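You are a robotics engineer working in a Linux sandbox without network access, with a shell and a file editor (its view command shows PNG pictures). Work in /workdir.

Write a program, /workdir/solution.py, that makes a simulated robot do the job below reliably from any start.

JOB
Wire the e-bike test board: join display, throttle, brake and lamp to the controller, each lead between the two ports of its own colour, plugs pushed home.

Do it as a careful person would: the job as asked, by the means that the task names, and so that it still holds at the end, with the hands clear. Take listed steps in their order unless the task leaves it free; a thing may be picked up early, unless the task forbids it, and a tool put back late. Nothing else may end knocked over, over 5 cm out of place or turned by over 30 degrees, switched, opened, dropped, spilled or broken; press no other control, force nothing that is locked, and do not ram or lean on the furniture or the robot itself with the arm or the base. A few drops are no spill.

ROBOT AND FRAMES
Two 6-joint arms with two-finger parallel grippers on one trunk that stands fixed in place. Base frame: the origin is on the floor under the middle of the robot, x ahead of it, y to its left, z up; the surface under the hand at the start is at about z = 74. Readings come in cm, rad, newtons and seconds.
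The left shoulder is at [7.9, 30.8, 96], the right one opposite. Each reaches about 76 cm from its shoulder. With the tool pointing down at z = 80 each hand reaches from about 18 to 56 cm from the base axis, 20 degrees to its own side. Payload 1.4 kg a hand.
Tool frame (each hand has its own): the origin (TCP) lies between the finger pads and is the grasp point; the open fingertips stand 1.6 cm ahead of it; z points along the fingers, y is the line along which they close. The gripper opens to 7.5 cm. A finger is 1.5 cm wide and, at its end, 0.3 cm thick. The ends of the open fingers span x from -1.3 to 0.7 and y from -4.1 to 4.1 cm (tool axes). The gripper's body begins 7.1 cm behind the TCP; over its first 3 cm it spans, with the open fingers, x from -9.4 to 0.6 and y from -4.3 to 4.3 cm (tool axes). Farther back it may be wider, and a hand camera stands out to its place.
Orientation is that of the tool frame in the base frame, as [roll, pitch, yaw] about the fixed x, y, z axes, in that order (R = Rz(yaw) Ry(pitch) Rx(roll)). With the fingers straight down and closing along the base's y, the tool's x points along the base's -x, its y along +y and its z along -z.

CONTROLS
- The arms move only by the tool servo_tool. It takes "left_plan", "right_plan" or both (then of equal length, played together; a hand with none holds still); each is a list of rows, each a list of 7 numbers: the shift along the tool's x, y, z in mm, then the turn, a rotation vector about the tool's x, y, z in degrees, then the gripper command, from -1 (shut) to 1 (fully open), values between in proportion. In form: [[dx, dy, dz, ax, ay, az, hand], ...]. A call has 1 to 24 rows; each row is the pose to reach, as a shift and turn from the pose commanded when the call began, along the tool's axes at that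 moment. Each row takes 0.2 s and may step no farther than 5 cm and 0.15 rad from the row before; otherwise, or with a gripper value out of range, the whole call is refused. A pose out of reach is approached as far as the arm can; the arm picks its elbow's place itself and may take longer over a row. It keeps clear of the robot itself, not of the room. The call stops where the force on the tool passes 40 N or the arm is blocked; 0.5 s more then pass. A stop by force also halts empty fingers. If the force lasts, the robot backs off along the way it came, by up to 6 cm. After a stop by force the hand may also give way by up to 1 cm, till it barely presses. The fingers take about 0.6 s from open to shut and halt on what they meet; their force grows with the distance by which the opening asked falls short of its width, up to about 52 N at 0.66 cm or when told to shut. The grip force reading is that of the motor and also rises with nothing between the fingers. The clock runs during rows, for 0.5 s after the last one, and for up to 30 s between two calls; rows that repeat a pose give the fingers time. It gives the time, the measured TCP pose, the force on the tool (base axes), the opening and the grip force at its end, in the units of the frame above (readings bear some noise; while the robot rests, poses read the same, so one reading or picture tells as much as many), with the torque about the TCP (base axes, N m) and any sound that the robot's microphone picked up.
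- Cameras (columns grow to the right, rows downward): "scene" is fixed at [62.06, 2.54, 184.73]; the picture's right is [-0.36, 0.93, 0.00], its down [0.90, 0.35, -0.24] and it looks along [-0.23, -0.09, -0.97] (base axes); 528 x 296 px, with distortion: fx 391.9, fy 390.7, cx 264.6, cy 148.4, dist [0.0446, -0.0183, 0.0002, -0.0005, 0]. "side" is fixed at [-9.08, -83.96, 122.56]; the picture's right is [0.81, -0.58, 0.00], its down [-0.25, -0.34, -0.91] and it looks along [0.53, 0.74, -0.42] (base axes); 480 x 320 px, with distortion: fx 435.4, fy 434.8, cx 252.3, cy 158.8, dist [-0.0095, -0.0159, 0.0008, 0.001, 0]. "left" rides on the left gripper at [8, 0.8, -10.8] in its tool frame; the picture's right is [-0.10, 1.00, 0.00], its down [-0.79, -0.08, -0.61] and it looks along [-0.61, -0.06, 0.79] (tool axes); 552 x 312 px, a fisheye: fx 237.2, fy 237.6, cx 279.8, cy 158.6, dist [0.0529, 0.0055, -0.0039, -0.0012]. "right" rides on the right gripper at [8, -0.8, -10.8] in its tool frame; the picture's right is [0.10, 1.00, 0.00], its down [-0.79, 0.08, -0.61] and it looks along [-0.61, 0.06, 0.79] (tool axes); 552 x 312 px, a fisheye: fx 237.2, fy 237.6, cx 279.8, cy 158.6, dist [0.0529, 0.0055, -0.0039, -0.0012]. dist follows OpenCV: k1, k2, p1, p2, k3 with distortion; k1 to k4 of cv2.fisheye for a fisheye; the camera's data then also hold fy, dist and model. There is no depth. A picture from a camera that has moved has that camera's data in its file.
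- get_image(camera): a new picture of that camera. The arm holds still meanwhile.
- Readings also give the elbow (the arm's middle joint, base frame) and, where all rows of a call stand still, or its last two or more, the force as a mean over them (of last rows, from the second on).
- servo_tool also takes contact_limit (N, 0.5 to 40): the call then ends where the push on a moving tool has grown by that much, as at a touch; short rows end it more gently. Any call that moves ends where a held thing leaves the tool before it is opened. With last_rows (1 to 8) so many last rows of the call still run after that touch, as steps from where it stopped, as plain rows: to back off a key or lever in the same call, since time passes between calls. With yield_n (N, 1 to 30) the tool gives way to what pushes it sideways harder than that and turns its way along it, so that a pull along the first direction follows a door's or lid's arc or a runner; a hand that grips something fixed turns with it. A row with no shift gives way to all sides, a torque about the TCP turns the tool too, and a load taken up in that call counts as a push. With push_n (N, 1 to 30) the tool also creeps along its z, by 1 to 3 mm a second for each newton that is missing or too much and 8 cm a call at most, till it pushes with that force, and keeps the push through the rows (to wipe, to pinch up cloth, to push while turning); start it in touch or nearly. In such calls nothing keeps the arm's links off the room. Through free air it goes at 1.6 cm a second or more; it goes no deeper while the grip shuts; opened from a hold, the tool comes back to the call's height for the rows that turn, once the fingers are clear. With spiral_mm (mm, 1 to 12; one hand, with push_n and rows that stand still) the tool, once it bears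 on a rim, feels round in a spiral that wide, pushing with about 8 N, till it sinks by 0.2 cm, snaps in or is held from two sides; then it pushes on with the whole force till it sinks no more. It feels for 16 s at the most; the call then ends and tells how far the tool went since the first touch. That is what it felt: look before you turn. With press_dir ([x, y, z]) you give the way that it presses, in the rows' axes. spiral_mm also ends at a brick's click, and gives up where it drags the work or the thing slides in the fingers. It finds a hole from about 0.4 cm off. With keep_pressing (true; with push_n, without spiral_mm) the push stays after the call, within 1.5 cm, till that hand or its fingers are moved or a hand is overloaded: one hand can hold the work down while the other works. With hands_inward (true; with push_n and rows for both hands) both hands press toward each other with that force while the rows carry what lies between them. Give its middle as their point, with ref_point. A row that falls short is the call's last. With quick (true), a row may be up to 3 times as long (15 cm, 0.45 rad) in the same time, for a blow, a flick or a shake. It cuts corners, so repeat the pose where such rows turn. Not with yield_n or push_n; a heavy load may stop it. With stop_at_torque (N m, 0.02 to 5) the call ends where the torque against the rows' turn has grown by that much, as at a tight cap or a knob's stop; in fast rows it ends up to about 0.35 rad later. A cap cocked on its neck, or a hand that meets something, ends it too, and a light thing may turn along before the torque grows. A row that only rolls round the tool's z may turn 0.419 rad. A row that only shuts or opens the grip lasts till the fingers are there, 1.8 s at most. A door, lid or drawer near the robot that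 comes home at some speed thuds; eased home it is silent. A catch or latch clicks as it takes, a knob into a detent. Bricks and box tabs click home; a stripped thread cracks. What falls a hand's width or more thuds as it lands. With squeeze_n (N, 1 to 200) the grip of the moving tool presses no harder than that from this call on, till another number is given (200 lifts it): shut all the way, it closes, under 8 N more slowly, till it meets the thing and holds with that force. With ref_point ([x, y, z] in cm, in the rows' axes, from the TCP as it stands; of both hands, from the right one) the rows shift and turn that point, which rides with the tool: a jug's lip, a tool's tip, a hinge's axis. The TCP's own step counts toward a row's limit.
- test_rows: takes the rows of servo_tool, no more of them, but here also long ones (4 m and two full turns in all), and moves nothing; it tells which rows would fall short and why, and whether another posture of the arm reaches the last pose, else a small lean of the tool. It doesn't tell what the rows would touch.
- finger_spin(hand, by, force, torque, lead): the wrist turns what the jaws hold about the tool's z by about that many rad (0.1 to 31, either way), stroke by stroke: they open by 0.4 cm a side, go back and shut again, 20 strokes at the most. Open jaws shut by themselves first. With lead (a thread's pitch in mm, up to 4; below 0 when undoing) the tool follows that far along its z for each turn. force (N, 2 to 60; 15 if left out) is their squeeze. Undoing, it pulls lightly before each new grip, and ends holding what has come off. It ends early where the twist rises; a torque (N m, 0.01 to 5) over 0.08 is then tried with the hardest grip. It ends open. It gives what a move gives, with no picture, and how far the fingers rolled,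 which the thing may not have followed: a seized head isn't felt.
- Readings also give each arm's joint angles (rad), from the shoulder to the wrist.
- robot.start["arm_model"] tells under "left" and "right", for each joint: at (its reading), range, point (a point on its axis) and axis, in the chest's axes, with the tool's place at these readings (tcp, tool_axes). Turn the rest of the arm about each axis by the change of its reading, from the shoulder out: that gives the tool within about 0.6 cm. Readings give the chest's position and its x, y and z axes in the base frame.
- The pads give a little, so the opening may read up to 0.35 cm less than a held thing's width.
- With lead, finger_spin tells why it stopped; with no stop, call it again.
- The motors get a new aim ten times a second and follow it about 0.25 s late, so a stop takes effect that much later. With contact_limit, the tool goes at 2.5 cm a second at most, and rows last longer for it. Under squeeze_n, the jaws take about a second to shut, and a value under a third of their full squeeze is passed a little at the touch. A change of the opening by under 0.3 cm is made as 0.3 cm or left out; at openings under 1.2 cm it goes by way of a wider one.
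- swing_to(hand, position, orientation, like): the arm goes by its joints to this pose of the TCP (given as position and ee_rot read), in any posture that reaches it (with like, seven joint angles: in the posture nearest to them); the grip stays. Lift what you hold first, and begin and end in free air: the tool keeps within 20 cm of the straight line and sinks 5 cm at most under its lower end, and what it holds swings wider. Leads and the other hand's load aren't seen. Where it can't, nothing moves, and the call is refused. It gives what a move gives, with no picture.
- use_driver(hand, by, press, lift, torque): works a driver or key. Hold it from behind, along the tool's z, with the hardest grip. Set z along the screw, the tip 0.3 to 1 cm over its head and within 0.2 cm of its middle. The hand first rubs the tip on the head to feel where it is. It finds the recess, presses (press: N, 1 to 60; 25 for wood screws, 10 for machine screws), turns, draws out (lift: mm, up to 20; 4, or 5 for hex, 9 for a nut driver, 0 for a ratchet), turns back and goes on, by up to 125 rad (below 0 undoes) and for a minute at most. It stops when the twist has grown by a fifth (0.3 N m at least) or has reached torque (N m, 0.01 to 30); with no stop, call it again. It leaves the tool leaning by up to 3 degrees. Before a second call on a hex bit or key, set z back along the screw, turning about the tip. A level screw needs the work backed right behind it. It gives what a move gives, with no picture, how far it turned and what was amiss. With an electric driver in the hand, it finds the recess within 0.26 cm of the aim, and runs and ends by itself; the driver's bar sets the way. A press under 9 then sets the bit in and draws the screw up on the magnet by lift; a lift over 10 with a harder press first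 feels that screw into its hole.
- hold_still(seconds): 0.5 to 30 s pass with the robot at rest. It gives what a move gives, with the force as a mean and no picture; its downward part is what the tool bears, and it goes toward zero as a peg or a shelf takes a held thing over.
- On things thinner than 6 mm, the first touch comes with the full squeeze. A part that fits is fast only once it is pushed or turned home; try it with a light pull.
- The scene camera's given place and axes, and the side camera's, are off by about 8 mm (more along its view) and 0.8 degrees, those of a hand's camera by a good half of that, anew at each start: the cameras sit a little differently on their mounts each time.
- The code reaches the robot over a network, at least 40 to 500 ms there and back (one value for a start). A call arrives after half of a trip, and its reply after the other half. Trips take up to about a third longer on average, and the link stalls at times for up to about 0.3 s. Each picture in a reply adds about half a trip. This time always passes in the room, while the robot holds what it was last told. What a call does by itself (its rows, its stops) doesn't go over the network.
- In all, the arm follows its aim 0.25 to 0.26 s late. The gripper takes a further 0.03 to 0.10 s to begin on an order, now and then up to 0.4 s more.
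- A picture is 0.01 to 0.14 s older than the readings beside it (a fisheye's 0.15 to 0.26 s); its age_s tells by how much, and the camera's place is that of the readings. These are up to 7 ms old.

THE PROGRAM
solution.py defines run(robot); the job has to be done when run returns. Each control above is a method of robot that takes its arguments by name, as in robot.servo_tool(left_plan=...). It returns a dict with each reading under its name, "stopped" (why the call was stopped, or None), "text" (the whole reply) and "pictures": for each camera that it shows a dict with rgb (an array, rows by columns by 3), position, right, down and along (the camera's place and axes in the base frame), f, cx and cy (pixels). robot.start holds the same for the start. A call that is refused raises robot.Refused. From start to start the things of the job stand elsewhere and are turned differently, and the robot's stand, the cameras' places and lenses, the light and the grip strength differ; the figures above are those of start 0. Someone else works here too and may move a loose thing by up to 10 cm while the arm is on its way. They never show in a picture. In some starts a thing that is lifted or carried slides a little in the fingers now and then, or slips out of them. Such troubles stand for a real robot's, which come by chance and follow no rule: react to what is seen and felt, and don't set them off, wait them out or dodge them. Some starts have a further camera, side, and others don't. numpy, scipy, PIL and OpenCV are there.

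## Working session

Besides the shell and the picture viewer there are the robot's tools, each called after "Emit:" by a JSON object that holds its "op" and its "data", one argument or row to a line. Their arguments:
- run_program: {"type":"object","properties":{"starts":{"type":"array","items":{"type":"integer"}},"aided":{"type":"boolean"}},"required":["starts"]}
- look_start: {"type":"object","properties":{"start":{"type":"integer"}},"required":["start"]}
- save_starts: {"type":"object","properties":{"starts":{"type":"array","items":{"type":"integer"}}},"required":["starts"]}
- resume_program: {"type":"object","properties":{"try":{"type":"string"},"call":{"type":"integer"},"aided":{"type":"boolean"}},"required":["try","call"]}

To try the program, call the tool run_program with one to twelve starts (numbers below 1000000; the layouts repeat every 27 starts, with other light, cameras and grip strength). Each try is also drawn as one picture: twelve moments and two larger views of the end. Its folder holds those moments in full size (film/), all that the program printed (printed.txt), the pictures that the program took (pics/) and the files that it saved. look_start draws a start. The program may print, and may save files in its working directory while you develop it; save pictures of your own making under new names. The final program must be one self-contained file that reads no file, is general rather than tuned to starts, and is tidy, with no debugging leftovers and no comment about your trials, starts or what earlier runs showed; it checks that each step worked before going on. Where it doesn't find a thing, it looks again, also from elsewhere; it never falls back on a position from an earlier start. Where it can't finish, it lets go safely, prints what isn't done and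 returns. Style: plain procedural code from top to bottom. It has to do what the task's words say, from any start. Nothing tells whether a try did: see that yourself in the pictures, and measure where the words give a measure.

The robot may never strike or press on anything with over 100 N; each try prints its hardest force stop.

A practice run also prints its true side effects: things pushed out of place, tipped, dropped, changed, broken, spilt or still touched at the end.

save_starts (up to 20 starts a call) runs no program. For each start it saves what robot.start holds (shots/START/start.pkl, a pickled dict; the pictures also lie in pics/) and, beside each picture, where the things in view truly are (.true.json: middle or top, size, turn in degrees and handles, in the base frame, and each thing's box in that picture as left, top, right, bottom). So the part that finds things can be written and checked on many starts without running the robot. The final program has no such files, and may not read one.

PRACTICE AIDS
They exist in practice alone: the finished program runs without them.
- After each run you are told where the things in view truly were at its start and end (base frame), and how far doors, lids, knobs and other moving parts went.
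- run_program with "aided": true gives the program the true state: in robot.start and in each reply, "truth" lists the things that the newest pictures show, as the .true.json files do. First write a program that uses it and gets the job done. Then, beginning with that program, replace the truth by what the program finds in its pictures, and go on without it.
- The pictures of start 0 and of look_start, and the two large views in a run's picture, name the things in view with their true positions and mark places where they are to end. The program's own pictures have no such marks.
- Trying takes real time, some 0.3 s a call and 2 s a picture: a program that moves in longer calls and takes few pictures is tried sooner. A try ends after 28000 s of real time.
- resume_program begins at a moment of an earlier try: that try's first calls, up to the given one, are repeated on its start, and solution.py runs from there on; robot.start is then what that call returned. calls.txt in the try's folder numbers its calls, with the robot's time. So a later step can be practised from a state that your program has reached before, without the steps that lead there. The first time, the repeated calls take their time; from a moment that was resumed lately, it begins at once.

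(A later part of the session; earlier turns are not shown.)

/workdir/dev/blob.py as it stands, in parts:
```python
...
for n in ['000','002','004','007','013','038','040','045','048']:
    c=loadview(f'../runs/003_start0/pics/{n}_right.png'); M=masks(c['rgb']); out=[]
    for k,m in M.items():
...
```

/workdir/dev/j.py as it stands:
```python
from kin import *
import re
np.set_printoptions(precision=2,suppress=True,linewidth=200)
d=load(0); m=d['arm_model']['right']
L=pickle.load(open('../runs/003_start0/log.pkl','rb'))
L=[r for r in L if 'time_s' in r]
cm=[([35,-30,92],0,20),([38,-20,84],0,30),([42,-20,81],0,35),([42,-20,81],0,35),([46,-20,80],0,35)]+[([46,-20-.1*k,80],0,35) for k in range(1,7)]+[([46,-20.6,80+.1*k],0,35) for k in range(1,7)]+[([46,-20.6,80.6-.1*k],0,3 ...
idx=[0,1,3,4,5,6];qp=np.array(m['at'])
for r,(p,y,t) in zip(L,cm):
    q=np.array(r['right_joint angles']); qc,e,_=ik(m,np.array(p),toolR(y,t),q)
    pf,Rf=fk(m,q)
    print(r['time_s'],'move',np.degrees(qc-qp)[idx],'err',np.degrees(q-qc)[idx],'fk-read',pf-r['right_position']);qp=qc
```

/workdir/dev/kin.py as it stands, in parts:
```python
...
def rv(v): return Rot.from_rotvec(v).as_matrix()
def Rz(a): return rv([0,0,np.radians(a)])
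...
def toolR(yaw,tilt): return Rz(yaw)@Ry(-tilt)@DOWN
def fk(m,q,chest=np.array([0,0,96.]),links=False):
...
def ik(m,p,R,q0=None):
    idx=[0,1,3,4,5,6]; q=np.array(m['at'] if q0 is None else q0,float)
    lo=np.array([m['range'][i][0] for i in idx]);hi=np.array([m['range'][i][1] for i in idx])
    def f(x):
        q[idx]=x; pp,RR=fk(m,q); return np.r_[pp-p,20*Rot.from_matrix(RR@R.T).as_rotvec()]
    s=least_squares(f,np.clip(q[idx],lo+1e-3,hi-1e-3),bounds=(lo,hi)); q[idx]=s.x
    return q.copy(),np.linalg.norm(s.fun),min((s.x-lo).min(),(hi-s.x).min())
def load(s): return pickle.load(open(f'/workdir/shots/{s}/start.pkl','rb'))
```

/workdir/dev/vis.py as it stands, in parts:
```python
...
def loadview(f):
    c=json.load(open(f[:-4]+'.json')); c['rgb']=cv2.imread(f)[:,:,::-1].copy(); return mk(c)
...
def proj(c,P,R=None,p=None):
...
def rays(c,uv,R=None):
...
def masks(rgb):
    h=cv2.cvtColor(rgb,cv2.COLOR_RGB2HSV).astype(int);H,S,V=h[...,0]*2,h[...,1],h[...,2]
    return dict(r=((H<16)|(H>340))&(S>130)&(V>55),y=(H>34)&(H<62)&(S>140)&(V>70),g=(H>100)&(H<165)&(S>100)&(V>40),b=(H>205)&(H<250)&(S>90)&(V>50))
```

```bash
cd /workdir; cat >> dev/vis.py <<'EOF'
CH=dict(r=(1,-.5,-.5),y=(.5,.5,-1),g=(-.7,1,-.3),b=(-.6,-.4,1))
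def edges(rgb,mask,k):
    ch=rgb.astype(np.float32)@np.array(CH[k],np.float32)
    m=mask.astype(np.float32); sm=cv2.GaussianBlur(m,(0,0),1.3)
    cs,_=cv2.findContours(mask.astype(np.uint8),cv2.RETR_EXTERNAL,cv2.CHAIN_APPROX_NONE)
    if not cs: return np.zeros((0,2)),np.zeros((0,2))
    P=np.vstack([c[:,0] for c in cs]); gy,gx=np.gradient(sm)
    N=-np.stack([gx[P[:,1],P[:,0]],gy[P[:,1],P[:,0]]],1); n=np.linalg.norm(N,axis=1); ok=n>0.08; P=P[ok];N=N[ok]/n[ok,None]
    s=np.arange(-2.5,3.6,.5); Q=P[:,None]+s[None,:,None]*N[:,None]
    v=map_coordinates(ch,[Q[...,1],Q[...,0]],order=1,mode='nearest'); g=v[:,:-2]-v[:,2:]
    w=np.maximum(g-0.4*g.max(1,keepdims=True),0)+1e-9; o=(w*s[1:-1]).sum(1)/w.sum(1)
    return P+o[:,None]*N,N
EOF
cat > dev/ba.py <<'EOF'
from vis import *
np.set_printoptions(precision=2,suppress=True,linewidth=200)
B0=np.array([42.3,-10.3,0]);RB=Rz(-1.0)
# plugs in board frame
PL=[('g',4,40.9,1),('g',-2.5,40.9,1),('y',4,18.4,1),('y',-2.5,18.4,1),('r',4,-18.4,-1),('r',-2.5,-18.4,-1),('b',4,-40.9,-1),('b',-2.5,-40.9,-1)]
PC='brbryGyg'.lower()
ports0=np.array([[10,v,78.2] for v in (-35.5,-23,-10.5,-3.5,3.5,10.5,23,35.5)],float)
SEED={'000':{3:(315.7,181.3),6:(429.7,195.7),7:(465,200),5:(387.4,190.4),2:(274.9,175.4),0:(145.6,154.9)},
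'002':{3:(366.5,152.1),1:(246.8,133.9),6:(474,170.8),4:(404.3,158.4),7:(503.5,176.4),5:(435.5,163.1),2:(322.6,145.1),0:(168,123.5)},
'004':{3:(314.3,149.5),1:(160.9,127.4),6:(463.2,174.2),4:(368,157.9),5:(412.1,164.9),2:(253.8,140.5),0:(81.9,117.4)},
'007':{3:(319.5,162.3),1:(142.1,139),6:(480.7,183.7),4:(380.2,170.4),5:(428.3,176.3),2:(248.7,153.1),0:(58.4,127.7)},
'013':{3:(339.3,159.1),1:(128.8,130.7),6:(510.2,184.8),4:(408.1,169.1),0:(39.2,118.9)},
'038':{3:(483,184.3),1:(380.6,171.3),4:(507.6,187.2),2:(450.5,180.1),0:(278.6,158.6)},
'040':{3:(504,175.2),1:(401.6,156),4:(526.3,179.8),2:(473.4,168.7),0:(281.6,136.5)},
'045':{0:(439.1,96.7)},'048':{0:(480.4,116.4)}}
V=[]
for n,sd in SEED.items():
    c=loadview(f'../runs/003_start0/pics/{n}_right.png'); c['R']=RB.T@c['R']; c['p']=RB.T@(c['p']-B0); c['n']=n
    M=masks(c['rgb']); c['disc']={}; c['plug']={}
    for i,(x,y) in sd.items():
        _,lab=cv2.connectedComponents(M[PC[i]].astype(np.uint8)); w=lab[int(y)-5:int(y)+6,int(x)-5:int(x)+6]; l=np.bincount(w[w>0]).argmax()
        c['disc'][i]=rays(c,edges(c['rgb'],lab==l,PC[i])[0],np.eye(3))
    for j,(k,u,v,sg) in enumerate(PL):
        P=np.array([u,v,75.95]); dist=np.linalg.norm(P-c['p']); uv=proj(c,P)
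        if dist>40 or not(15<uv[0]<535 and 12<uv[1]<300): continue
        dt=cv2.distanceTransform(M[k].astype(np.uint8),cv2.DIST_L2,5); r=237*.75/dist
        yy,xx=np.mgrid[:312,:552]; dt2=dt*(np.hypot(xx-uv[0],yy-uv[1])<min(28,5+r*3))
        if dt2.max()<r*.65: continue
        y,x=np.unravel_index(dt2.argmax(),dt.shape); ks=int(r*1.0)|1
        op=cv2.morphologyEx(M[k].astype(np.uint8),cv2.MORPH_OPEN,cv2.getStructuringElement(cv2.MORPH_ELLIPSE,(ks,ks)))
        _,lab=cv2.connectedComponents(op); mm=(cv2.dilate((lab==lab[y,x]).astype(np.uint8),np.ones((3,3)))>0)&M[k]
        if any(np.hypot(x-a,y-b)<12 for a,b in sd.values()): continue
        c['plug'][j]=rays(c,edges(c['rgb'],mm,k)[0],np.eye(3))
    print(n,list(c['plug'])); V.append(c)
ST=np.linspace(0,1,7)
def plugres(o,D,C,a,sh):
    L0,L1=sh[0],sh[1]; prof=sh[2:9]
    t0=D@(C-o); t=t0[:,None]+np.linspace(-2,2,41); X=o+t[...,None]*D[:,None]-C
    s=X@a; r=np.sqrt(np.maximum((X*X).sum(-1)-s*s,0))
    cr=0.15
    dr=r-np.interp((s-L0)/(L1-L0),ST,prof)+cr; ds=np.maximum(L0-s,s-L1)+cr
    sd=np.hypot(np.maximum(dr,0),np.maximum(ds,0))+np.minimum(np.maximum(dr,ds),0)-cr
    return sd.min(1)/t0*237
def unpack(x):
    return x[:24].reshape(8,3),x[24],x[25:34],x[34:].reshape(-1,6)
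def f(x,coarse=False):
    ports,rad,sh,cams=unpack(x); out=[]
    for c,e in zip(V,cams):
        R=rv(e[:3])@c['R'];o=c['p']+e[3:]
        for i,D in c['disc'].items():
            D=D@R.T
            if coarse: m=D.mean(0);d=ports[i]-o; out.append((m/np.linalg.norm(m)-d/np.linalg.norm(d))*237);continue
            t=(ports[i,0]-o[0])/D[:,0]; X=o+t[:,None]*D-ports[i]; r=np.linalg.norm(X,axis=1)
            E=ports[i]+X/r[:,None]*rad-o; E/=np.linalg.norm(E,axis=1,keepdims=True)
            out.append(np.sign(r-rad)*np.linalg.norm(E-D,axis=1)*237)
        for j,D in c['plug'].items():
            k,u,v,sg=PL[j];C=np.array([u,v,75.95]);D=D@R.T
            if coarse: m=D.mean(0);d=C-o; out.append((m/np.linalg.norm(m)-d/np.linalg.norm(d))*237);continue
            out.append(plugres(o,D,C,np.array([0,sg,0.]),sh))
        out.append(e[3:]*0.3)
    return np.concatenate(out)
x=np.r_[ports0.ravel(),1.25,-1.5,1.5,[.75]*7,np.zeros(6*len(V))]
x=least_squares(lambda y:np.r_[f(y,True),(y-x)[24:34]],x,loss='soft_l1').x
s=least_squares(f,x,loss='cauchy',f_scale=0.4,max_nfev=40,diff_step=None); x=s.x
ports,rad,sh,cams=unpack(x); print(ports,rad,sh,np.median(abs(s.fun)))
for c,e in zip(V,cams):
    R=rv(e[:3])@c['R'];o=c['p']+e[3:]
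    tcp=np.array([-0.79*-8+0,0,0])
    Rc=np.array([[.098,.995,0],[-.79,.08,-.61],[-.61,.06,.79]]).T; t=Rc.T@(-np.array([8,-.8,-10.8]))
    print(c['n'],'rot(base)',np.degrees(e[:3]),'rot(tool)',Rc@c['R'].T@np.degrees(e[:3]),'dcam',e[3:],'dtcp',o+R@t-c['p']-c['R']@t)
    c['R']=R;c['p']=o
pickle.dump(V,open('ba.pkl','wb'))
EOF
cd dev; time python3 ba.py
```

```text
000 [4, 5]
002 [4, 5, 6, 7]
004 [2, 3, 4, 5, 6]
007 [2, 4, 5]
013 [2, 4, 5]
038 [4, 5, 6, 7]
040 [4, 5, 6]
045 [6, 7]
048 [6]
[[  8.51 -34.55  78.15]
 [  8.54 -22.55  78.13]
 [  8.55 -11.11  78.13]
 [  8.56  -3.69  78.13]
 [  8.56   3.73  78.12]
 [  8.57  11.16  78.11]
 [  8.58  22.63  78.1 ]
 [  8.59  34.69  78.13]] 1.2990382948927166 [-1.42  1.58  0.76  0.71  0.64  0.64  0.68  0.73  0.72] 0.09306348054302063
000 rot(base) [-0.82 -1.09  3.81] rot(tool) [ 0.84 -1.02 -3.82] dcam [-0.6  -0.6   0.31] dtcp [-0.49 -0.21  0.45]
002 rot(base) [-1.55 -0.25  3.43] rot(tool) [ 0.37 -0.2  -3.74] dcam [-0.66 -0.5   0.32] dtcp [-0.7  -0.04  0.33]
004 rot(base) [-2.34 -0.52  3.11] rot(tool) [ 0.45 -0.41 -3.87] dcam [-0.68 -0.67  0.29] dtcp [-0.72 -0.21  0.34]
007 rot(base) [-2.43 -0.31  3.06] rot(tool) [ 0.31 -0.21 -3.89] dcam [-0.76 -0.52  0.28] dtcp [-0.81 -0.04  0.29]
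013 rot(base) [-2.52 -0.39  2.94] rot(tool) [ 0.4  -0.35 -3.85] dcam [-0.75 -0.4   0.26] dtcp [-0.78  0.07  0.29]
038 rot(base) [-1.95  0.1   2.56] rot(tool) [ 0.16  0.1  -3.21] dcam [-0.45 -0.3   0.14] dtcp [-0.5   0.12  0.09]
040 rot(base) [-1.93 -0.06  2.75] rot(tool) [-0.06  0.   -3.36] dcam [-0.44 -0.39  0.16] dtcp [-0.5   0.09  0.12]
045 rot(base) [-0.74  1.14  3.53] rot(tool) [-0.74 -0.64 -3.64] dcam [-0.76  0.91  0.06] dtcp [-0.11  0.93  0.19]
048 rot(base) [-0.58  1.33  3.42] rot(tool) [-0.59 -0.5  -3.62] dcam [-0.48  1.1   0.06] dtcp [0.14 1.13 0.16]
real	0m19.490s
user	0m24.321s
sys	0m0.090s
```

```bash
cd /workdir; cat > dev/tri.py <<'EOF'
from vis import *
np.set_printoptions(precision=2,suppress=True,linewidth=200)
V={c['n']:c for c in pickle.load(open('ba.pkl','rb'))}
def tri(obs):
    A=np.zeros((3,3));b=np.zeros(3)
    for n,uv in obs:
        d=rays(V[n],uv);M=np.eye(3)-np.outer(d,d);A+=M;b+=M@V[n]['p']
    P=np.linalg.solve(A,b); return P,[np.round(proj(V[n],P)-uv,1) for n,uv in obs]
print('lamp lens',tri([('045',((1572-828)/1.5,(810-480)/1.5)),('013',(55/1.5,(1268-960)/1.5)),('007',(82/1.5,(793-480)/1.5)),('004',((936-828)/1.5,283/1.5))]))
def onface(n,uv,u=8.55):
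    c=V[n];d=rays(c,uv);return c['p']+d*(u-c['p'][0])/d[0]
for uv in [(1210,155),(1300,167),(1293,262),(1198,250)]: print(onface('040',((uv[0]-828)/1.5,uv[1]/1.5)))
for uv in [(341,667),(661,713),(668,785),(328,745)]: print(onface('007',((uv[0])/1.5,(uv[1]-480)/1.5)))
ims=[]
def line(im,c,A,B,col):
    P=proj(c,np.linspace(A,B,30)); cv2.polylines(im,[np.int32(P*3*16+16)],False,col,1,cv2.LINE_AA,4)
for n in ['007','045']:
    c=V[n];im=cv2.resize(c['rgb'][:,:,::-1],None,fx=3,fy=3,interpolation=cv2.INTER_CUBIC)
    for v,w in [(-34.6,2.6),(-22.6,2.6),(0,13.8),(22.6,2.6),(34.6,2.6)]:
        pts=[(8.55,v-w,75.2),(8.55,v+w,75.2),(8.55,v+w,81.2),(8.55,v-w,81.2)]
        for i in range(4): line(im,c,pts[i],pts[(i+1)%4],(0,255,0))
    pts=[(-16.5,-45,75.2),(-16.5,45,75.2),(16.5,45,75.2),(16.5,-45,75.2)]
    for i in range(4): line(im,c,pts[i],pts[(i+1)%4],(255,0,255))
    ims.append(im[:760])
cv2.imwrite('../v/a.png',np.vstack(ims))
EOF
cd dev; python3 tri.py
```

```text
lamp lens (array([ 11.6 , -34.38,  87.17]), [array([-2.6, -1.7]), array([-0.5,  2.9]), array([-0. , -1.6]), array([1.4, 0.5])])
[  8.55 -37.22  75.43]
[  8.55 -31.78  75.25]
[  8.55 -31.89  81.14]
[  8.55 -37.12  81.17]
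[  8.55 -13.74  75.38]
[ 8.55 13.93 74.9 ]
[ 8.55 13.9  81.42]
[  8.55 -13.72  80.98]
```

View /workdir/v/a.png

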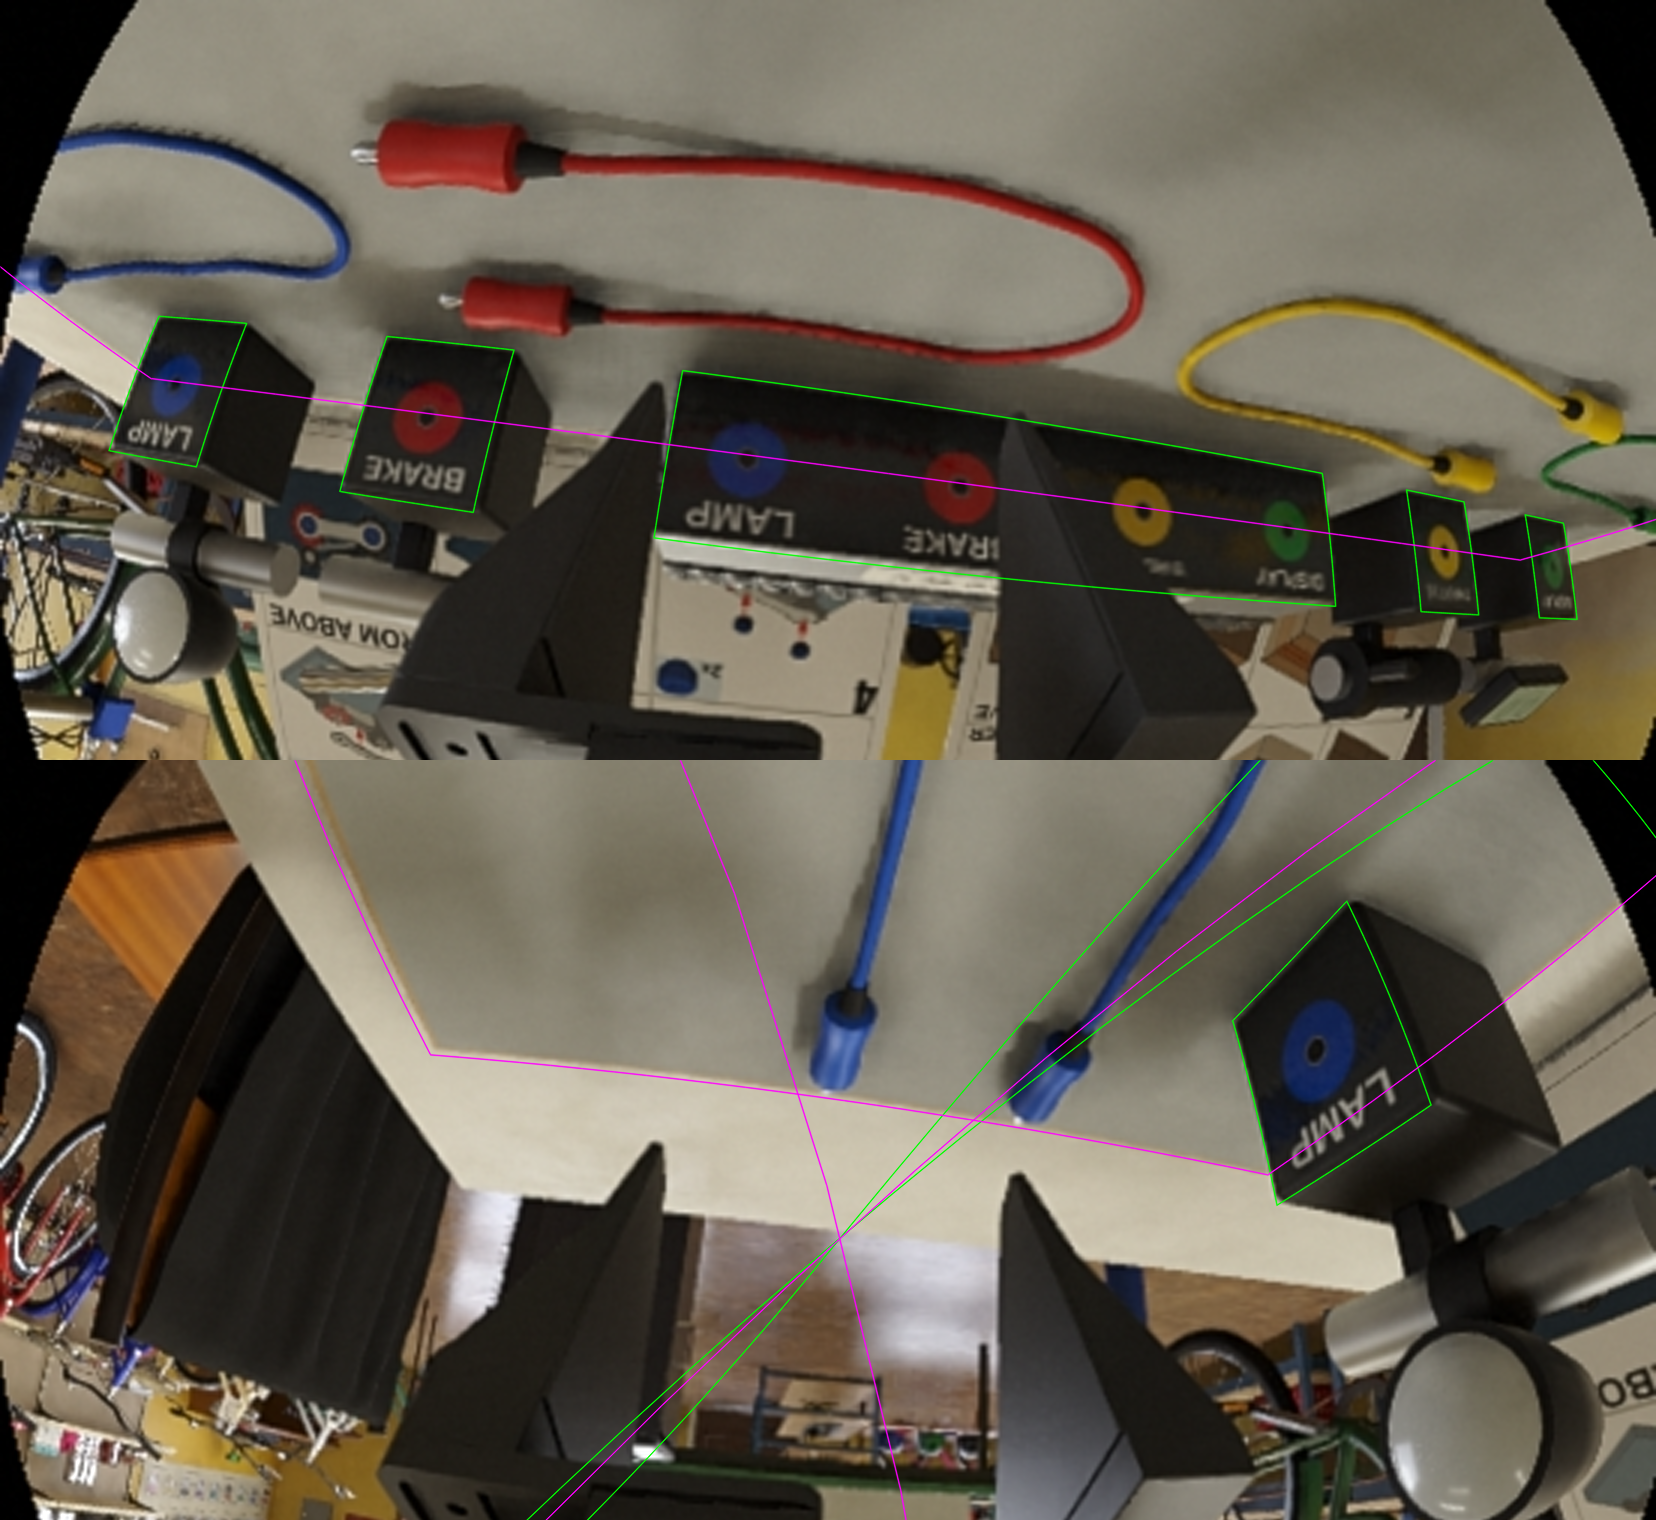

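```bash
cd /workdir; cat >> dev/j.py <<'EOF'
print()
E=[];T=[]
for r,(p,y,t) in zip(L,cm):
    q=np.array(r['right_joint angles']); qc,e,_=ik(m,np.array(p),toolR(y,t),q)
    pf,Rf,P,A=fk(m,q,links=True)
    F=np.array(r['right_force']);M=np.array(r['right_torque'])
    tau=np.array([A[i]@(np.cross((pf-P[i])/100,F)+M) for i in idx]); E.append((q-qc)[idx]);T.append(tau)
E=np.array(E);T=np.array(T)
for j in range(6):
    k=np.polyfit(E[:,j],T[:,j],1); print(j,k,np.std(T[:,j]-np.polyval(k,E[:,j])))
EOF
cd dev; python3 j.py | tail -7
cat > tips.py <<'EOF'
from vis import *
np.set_printoptions(precision=2,suppress=True,linewidth=200)
ims=[]
for s in range(0,27,2):
    d=load(s)
    for h in ('left','right'):
        im=d['pictures'][h]['rgb'][100:180,190:370,::-1]
        ims.append(cv2.resize(im,None,fx=2.2,fy=2.2,interpolation=cv2.INTER_CUBIC))
cv2.imwrite('../v/a.png',np.vstack([np.hstack(ims[4*r:4*r+4]) for r in range(7)]))
EOF
python3 tips.py
```

```text
0 [57.59 -0.15] 0.1764651247924472
1 [4.41 0.2 ] 0.5108520209037053
2 [91.94  0.16] 0.35792187237297896
3 [-4.78  0.5 ] 0.5266733256586597
4 [ 0.3  -0.04] 0.0935729887222508
5 [ 5.61 -0.04] 0.050115931984712744
```

View /workdir/v/a.png

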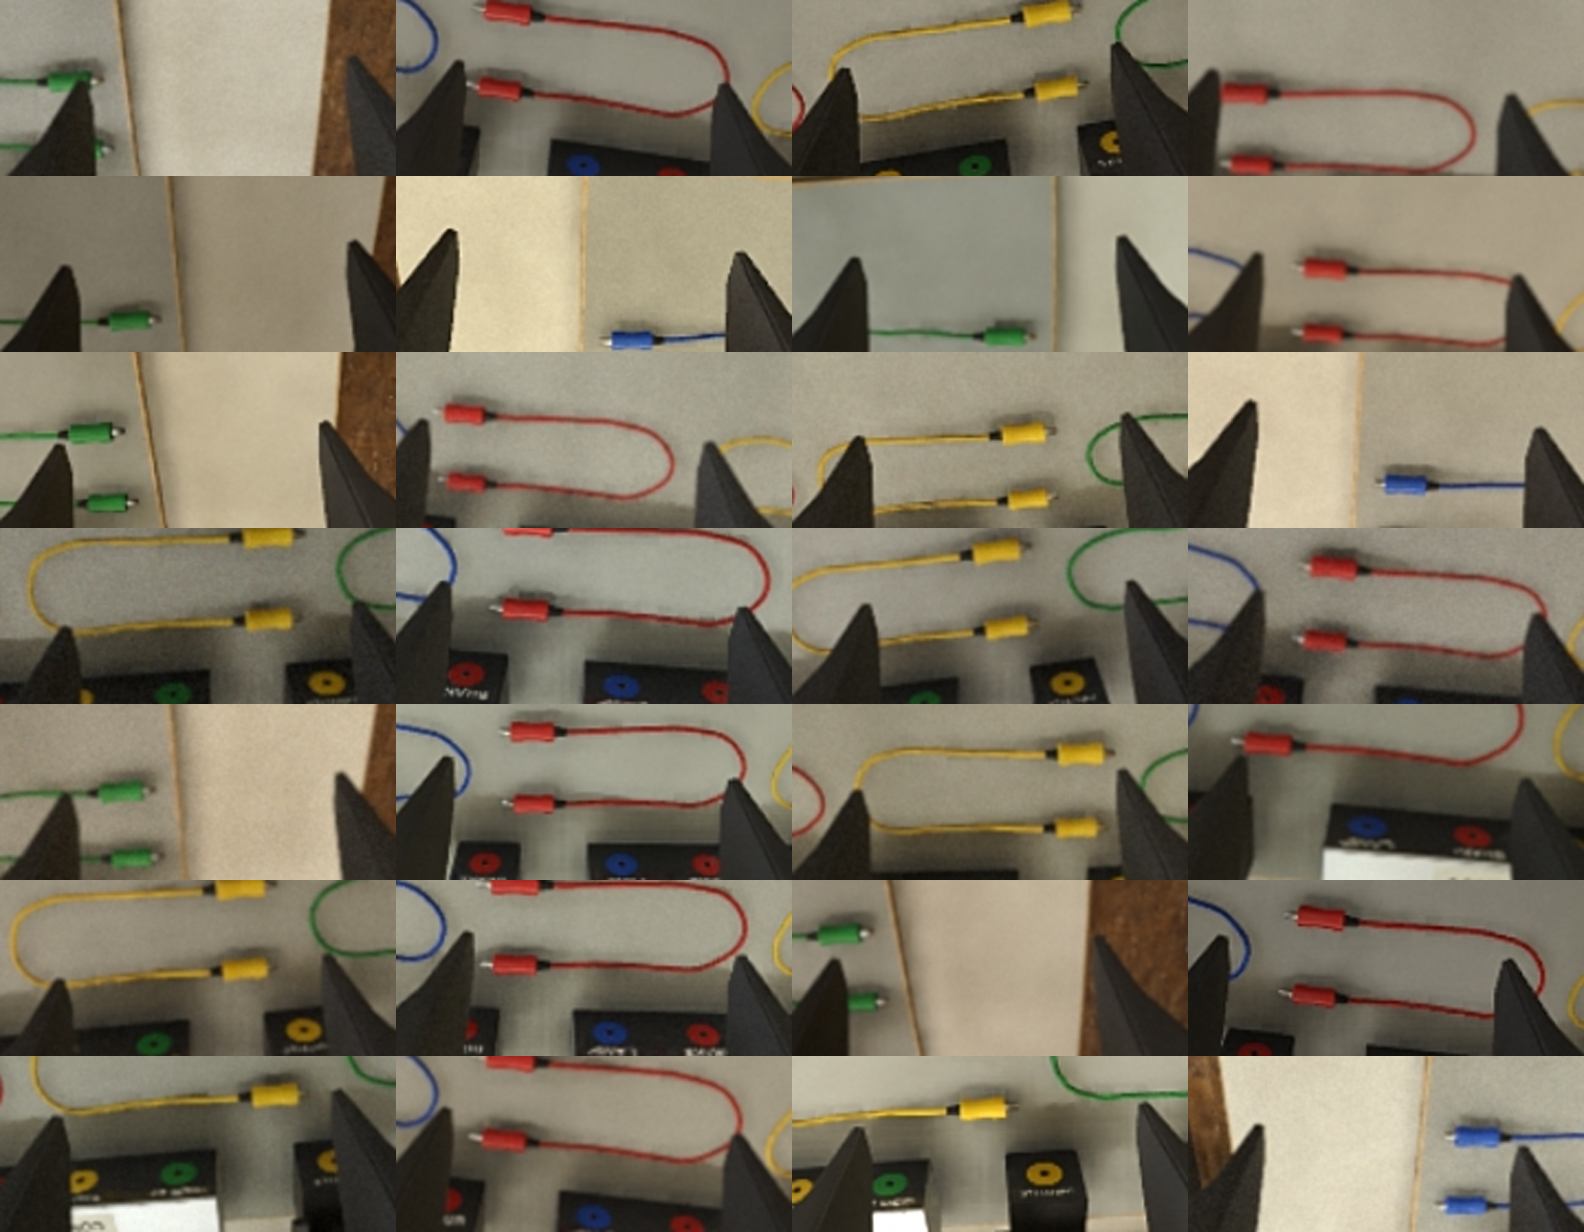

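```bash
cd /workdir; cat > dev/e2.py <<'EOF'
import numpy as np, pickle, time
from scipy.spatial.transform import Rotation
np.set_printoptions(precision=2,suppress=True,linewidth=200)
JOINTS=[0,1,3,4,5,6]
def turn(v):
    a=np.linalg.norm(v)
    if a<1e-12: return np.eye(3)
    x,y,z=np.asarray(v)/a
    K=np.array([[0,-z,y],[z,0,-x],[-y,x,0]])
    return np.eye(3)+np.sin(a)*K+(1-np.cos(a))*K@K
def rotvec(R): return Rotation.from_matrix(R).as_rotvec()
X,Y,Z=np.eye(3)
def attitude(yaw,tilt,roll=0): return turn(Z*np.radians(yaw))@turn(X*np.radians(roll))@turn(-Y*np.radians(tilt))@np.diag([-1.,1,-1])
def new_arm(robot,name):
    m=robot.start['arm_model'][name]; chest=np.array(robot.start['chest position'])
    ax=np.array(m['axis'])[JOINTS]; ax/=np.linalg.norm(ax,axis=1)[:,None]
    a=dict(robot=robot,name=name,at=np.array(m['at'])[JOINTS],limits=np.array(m['range'])[JOINTS].T,points=np.array(m['point'])[JOINTS]+chest,axes=ax,tcp=m['tcp']+chest,
      tool=Rotation.from_matrix(np.array(m['tool_axes']).T).as_matrix(),grip=1.0,lag=np.radians([[.35,1.1,1.0,1.1,.9,.9]]*2)*[[1],[-1]])
    a['q']=a['at'].copy(); a['aim']=chain(a,a['q'])[:2]
    return a
def chain(a,q):
    R=np.eye(3);t=np.zeros(3);P=[];A=[]
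    for p,ax,d in zip(a['points'],a['axes'],q-a['at']):
        P.append(R@p+t);A.append(R@ax);Q=turn(ax*d);t=t+R@(p-Q@p);R=R@Q
    p=R@a['tcp']+t;A=np.array(A)
    return p,R@a['tool'],np.vstack([np.cross(A,p-np.array(P)).T,A.T])
def solve(a,p,R,q):
    W=np.array([1,1,1,20,20,20.])
    for _ in range(40):
        pp,RR,J=chain(a,q);e=np.r_[p-pp,rotvec(R@RR.T)]*W
        if np.linalg.norm(e)<2e-3: break
        J=J*W[:,None];d=np.linalg.solve(J.T@J+0.5*np.eye(6),J.T@e)
        q=np.clip(q+d*min(1,0.3/abs(d).max()),*a['limits'])
    return q,np.linalg.norm(e)
LOG=[]
def send(a,qs,**kw):
    p0,R0=a['aim'];rows=[]
    for q in qs:
        p,R,_=chain(a,q);rows.append([*(R0.T@(p-p0)*10),*np.degrees(rotvec(R0.T@R)),a['grip']])
    r=a['robot'].servo_tool(**{a['name']+'_plan':rows},**kw)
    a['aim']=(p,R);a['q']=np.array(r[a['name']+'_joint angles'])[JOINTS];a['r']=r;a['qc']=qs[-1]
    LOG.append(('move',a['name'],qs[-1],r));return r
def go(a,p,R,step=3.0,show=True,relax=True):
    p0,R0,_=chain(a,a['q']);p=np.array(p,float);w=rotvec(R@R0.T)
    n=max(1,int(np.ceil(max(np.linalg.norm(p-p0)/step,np.linalg.norm(w)/0.09))))
    q=a['q'];qs=[];way=np.zeros(6)
    for k in range(1,n+1):
        qn,e=solve(a,p0+(p-p0)*k/n,turn(w*k/n)@R0,q)
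        if e>0.1: print('unreach',p,e); return
        way=np.where(abs(qn-q)>0.001,np.sign(qn-q),way);q=qn
        qs.append(q+np.where(way>0,a['lag'][0],np.where(way<0,a['lag'][1],a['lag'].mean(0))))
    qs+=[qs[-1]]*2
    if relax: qs.append(q+a['lag'].mean(0))
    qb=a['q']
    for i in range(0,len(qs),24): r=send(a,qs[i:i+24])
    err=q-a['q']
    for j in range(6):
        if way[j]: a['lag'][int(way[j]<0),j]+=0.7*err[j]
    pm,Rm,_=chain(a,a['q'])
    if show: print(a['name'][0],'%.1f'%r['time_s'],p,'dq',np.degrees(q-qb),'err',np.degrees(err),'pos',np.array(r[a['name']+'_position'])-p,r['stopped'] or '')
    return r
def pic(a,c=None):
    r=a['robot'].get_image(camera=c or a['name']);LOG.append(('pic',a['name'],a['q'],r));return r
def run(robot):
    tr=robot.start['truth']; tr=tr['things'] if isinstance(tr,dict) else tr
    pl=np.array([t['centre'] for t in tr if 'plug' in t['name']]); yaw=[t['yaw'] for t in tr if t['name']=='green plug'][0]
    RB=turn(Z*np.radians(yaw));B=pl.mean(0)*[1,1,0]-RB@[.75,0,0]; print(len(pl),B,yaw)
    LOG.append(('board',B,yaw,robot.start))
    arms=[new_arm(robot,n) for n in ('left','right')]
    for a,s in zip(arms,(1,-1)): go(a,[27,s*40,95],attitude(0,20))
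    for a,s in zip(arms,(1,-1)):
        def g(u,v,z,yw=0,t=40,**k): return go(a,B+RB@[u,s*v,z],RB@attitude(s*yw,t),**k)
        for P in [(-10,25,90,0,25),(-10,12,90,0,25),(-6,12,84,0,35),(0,11,81,0,40),(3,11,80,0,40),(3,4,80,0,40),(-3,8,86,30,35),(-2,18,84,60,35),(0,22,81,0,40),(3,22,80,0,40),(3,34,80,0,40),(-2,38,84,45,40),(-2,38,84,75,40),(-2,30,84,-30,40),(0,30,81,0,40)]:
            g(*P);pic(a)
        for d in [(2,0,0),(2,0,0),(2,.2,0),(2,.4,0),(2,.2,0),(2,0,0),(2,0,.2),(2,0,.4),(2,0,.2),(2,0,0),(2.3,0,0),(2.6,0,0),(2.3,0,0),(2,0,0),(2,0,-1),(2,0,-1),(2,0,0),(2,0,0)]:
            g(d[0],30+d[1],81+d[2]);pic(a)
        print('lag',np.degrees(a['lag']))
        if s<0: break
        g(-8,35,92,0,25)
    a=arms[1]; a['grip']=-1
    g(2,7.4,80);g(6,7.4,80)
    K=np.array([80,80,80,40,10,10.])
    p0,R0,J=chain(a,a['q'])
    for d in (.5,1,1.5,2,2.5,3,3.5,4,4.5,2,-3):
        q,_=solve(a,p0+RB@[d,0,0],R0,a['q']); r=send(a,[q]*3)
        print(d,'qc-q',np.degrees(q-a['q']),'F',r['right_force'],r['right_torque'],np.array(r['right_position'])-p0,'Jt x',J[:3].T@RB[:,0]/100,r['stopped']); pic(a)
    pos=[30,-30,92];e=Rotation.from_matrix(attitude(0,20)).as_euler('xyz')
    r=robot.swing_to(hand='right',position=pos,orientation=list(e));print(r['text'])
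    pickle.dump(LOG,open('log.pkl','wb'))
EOF
cp dev/e2.py solution.py
```

```text
(no output)
```

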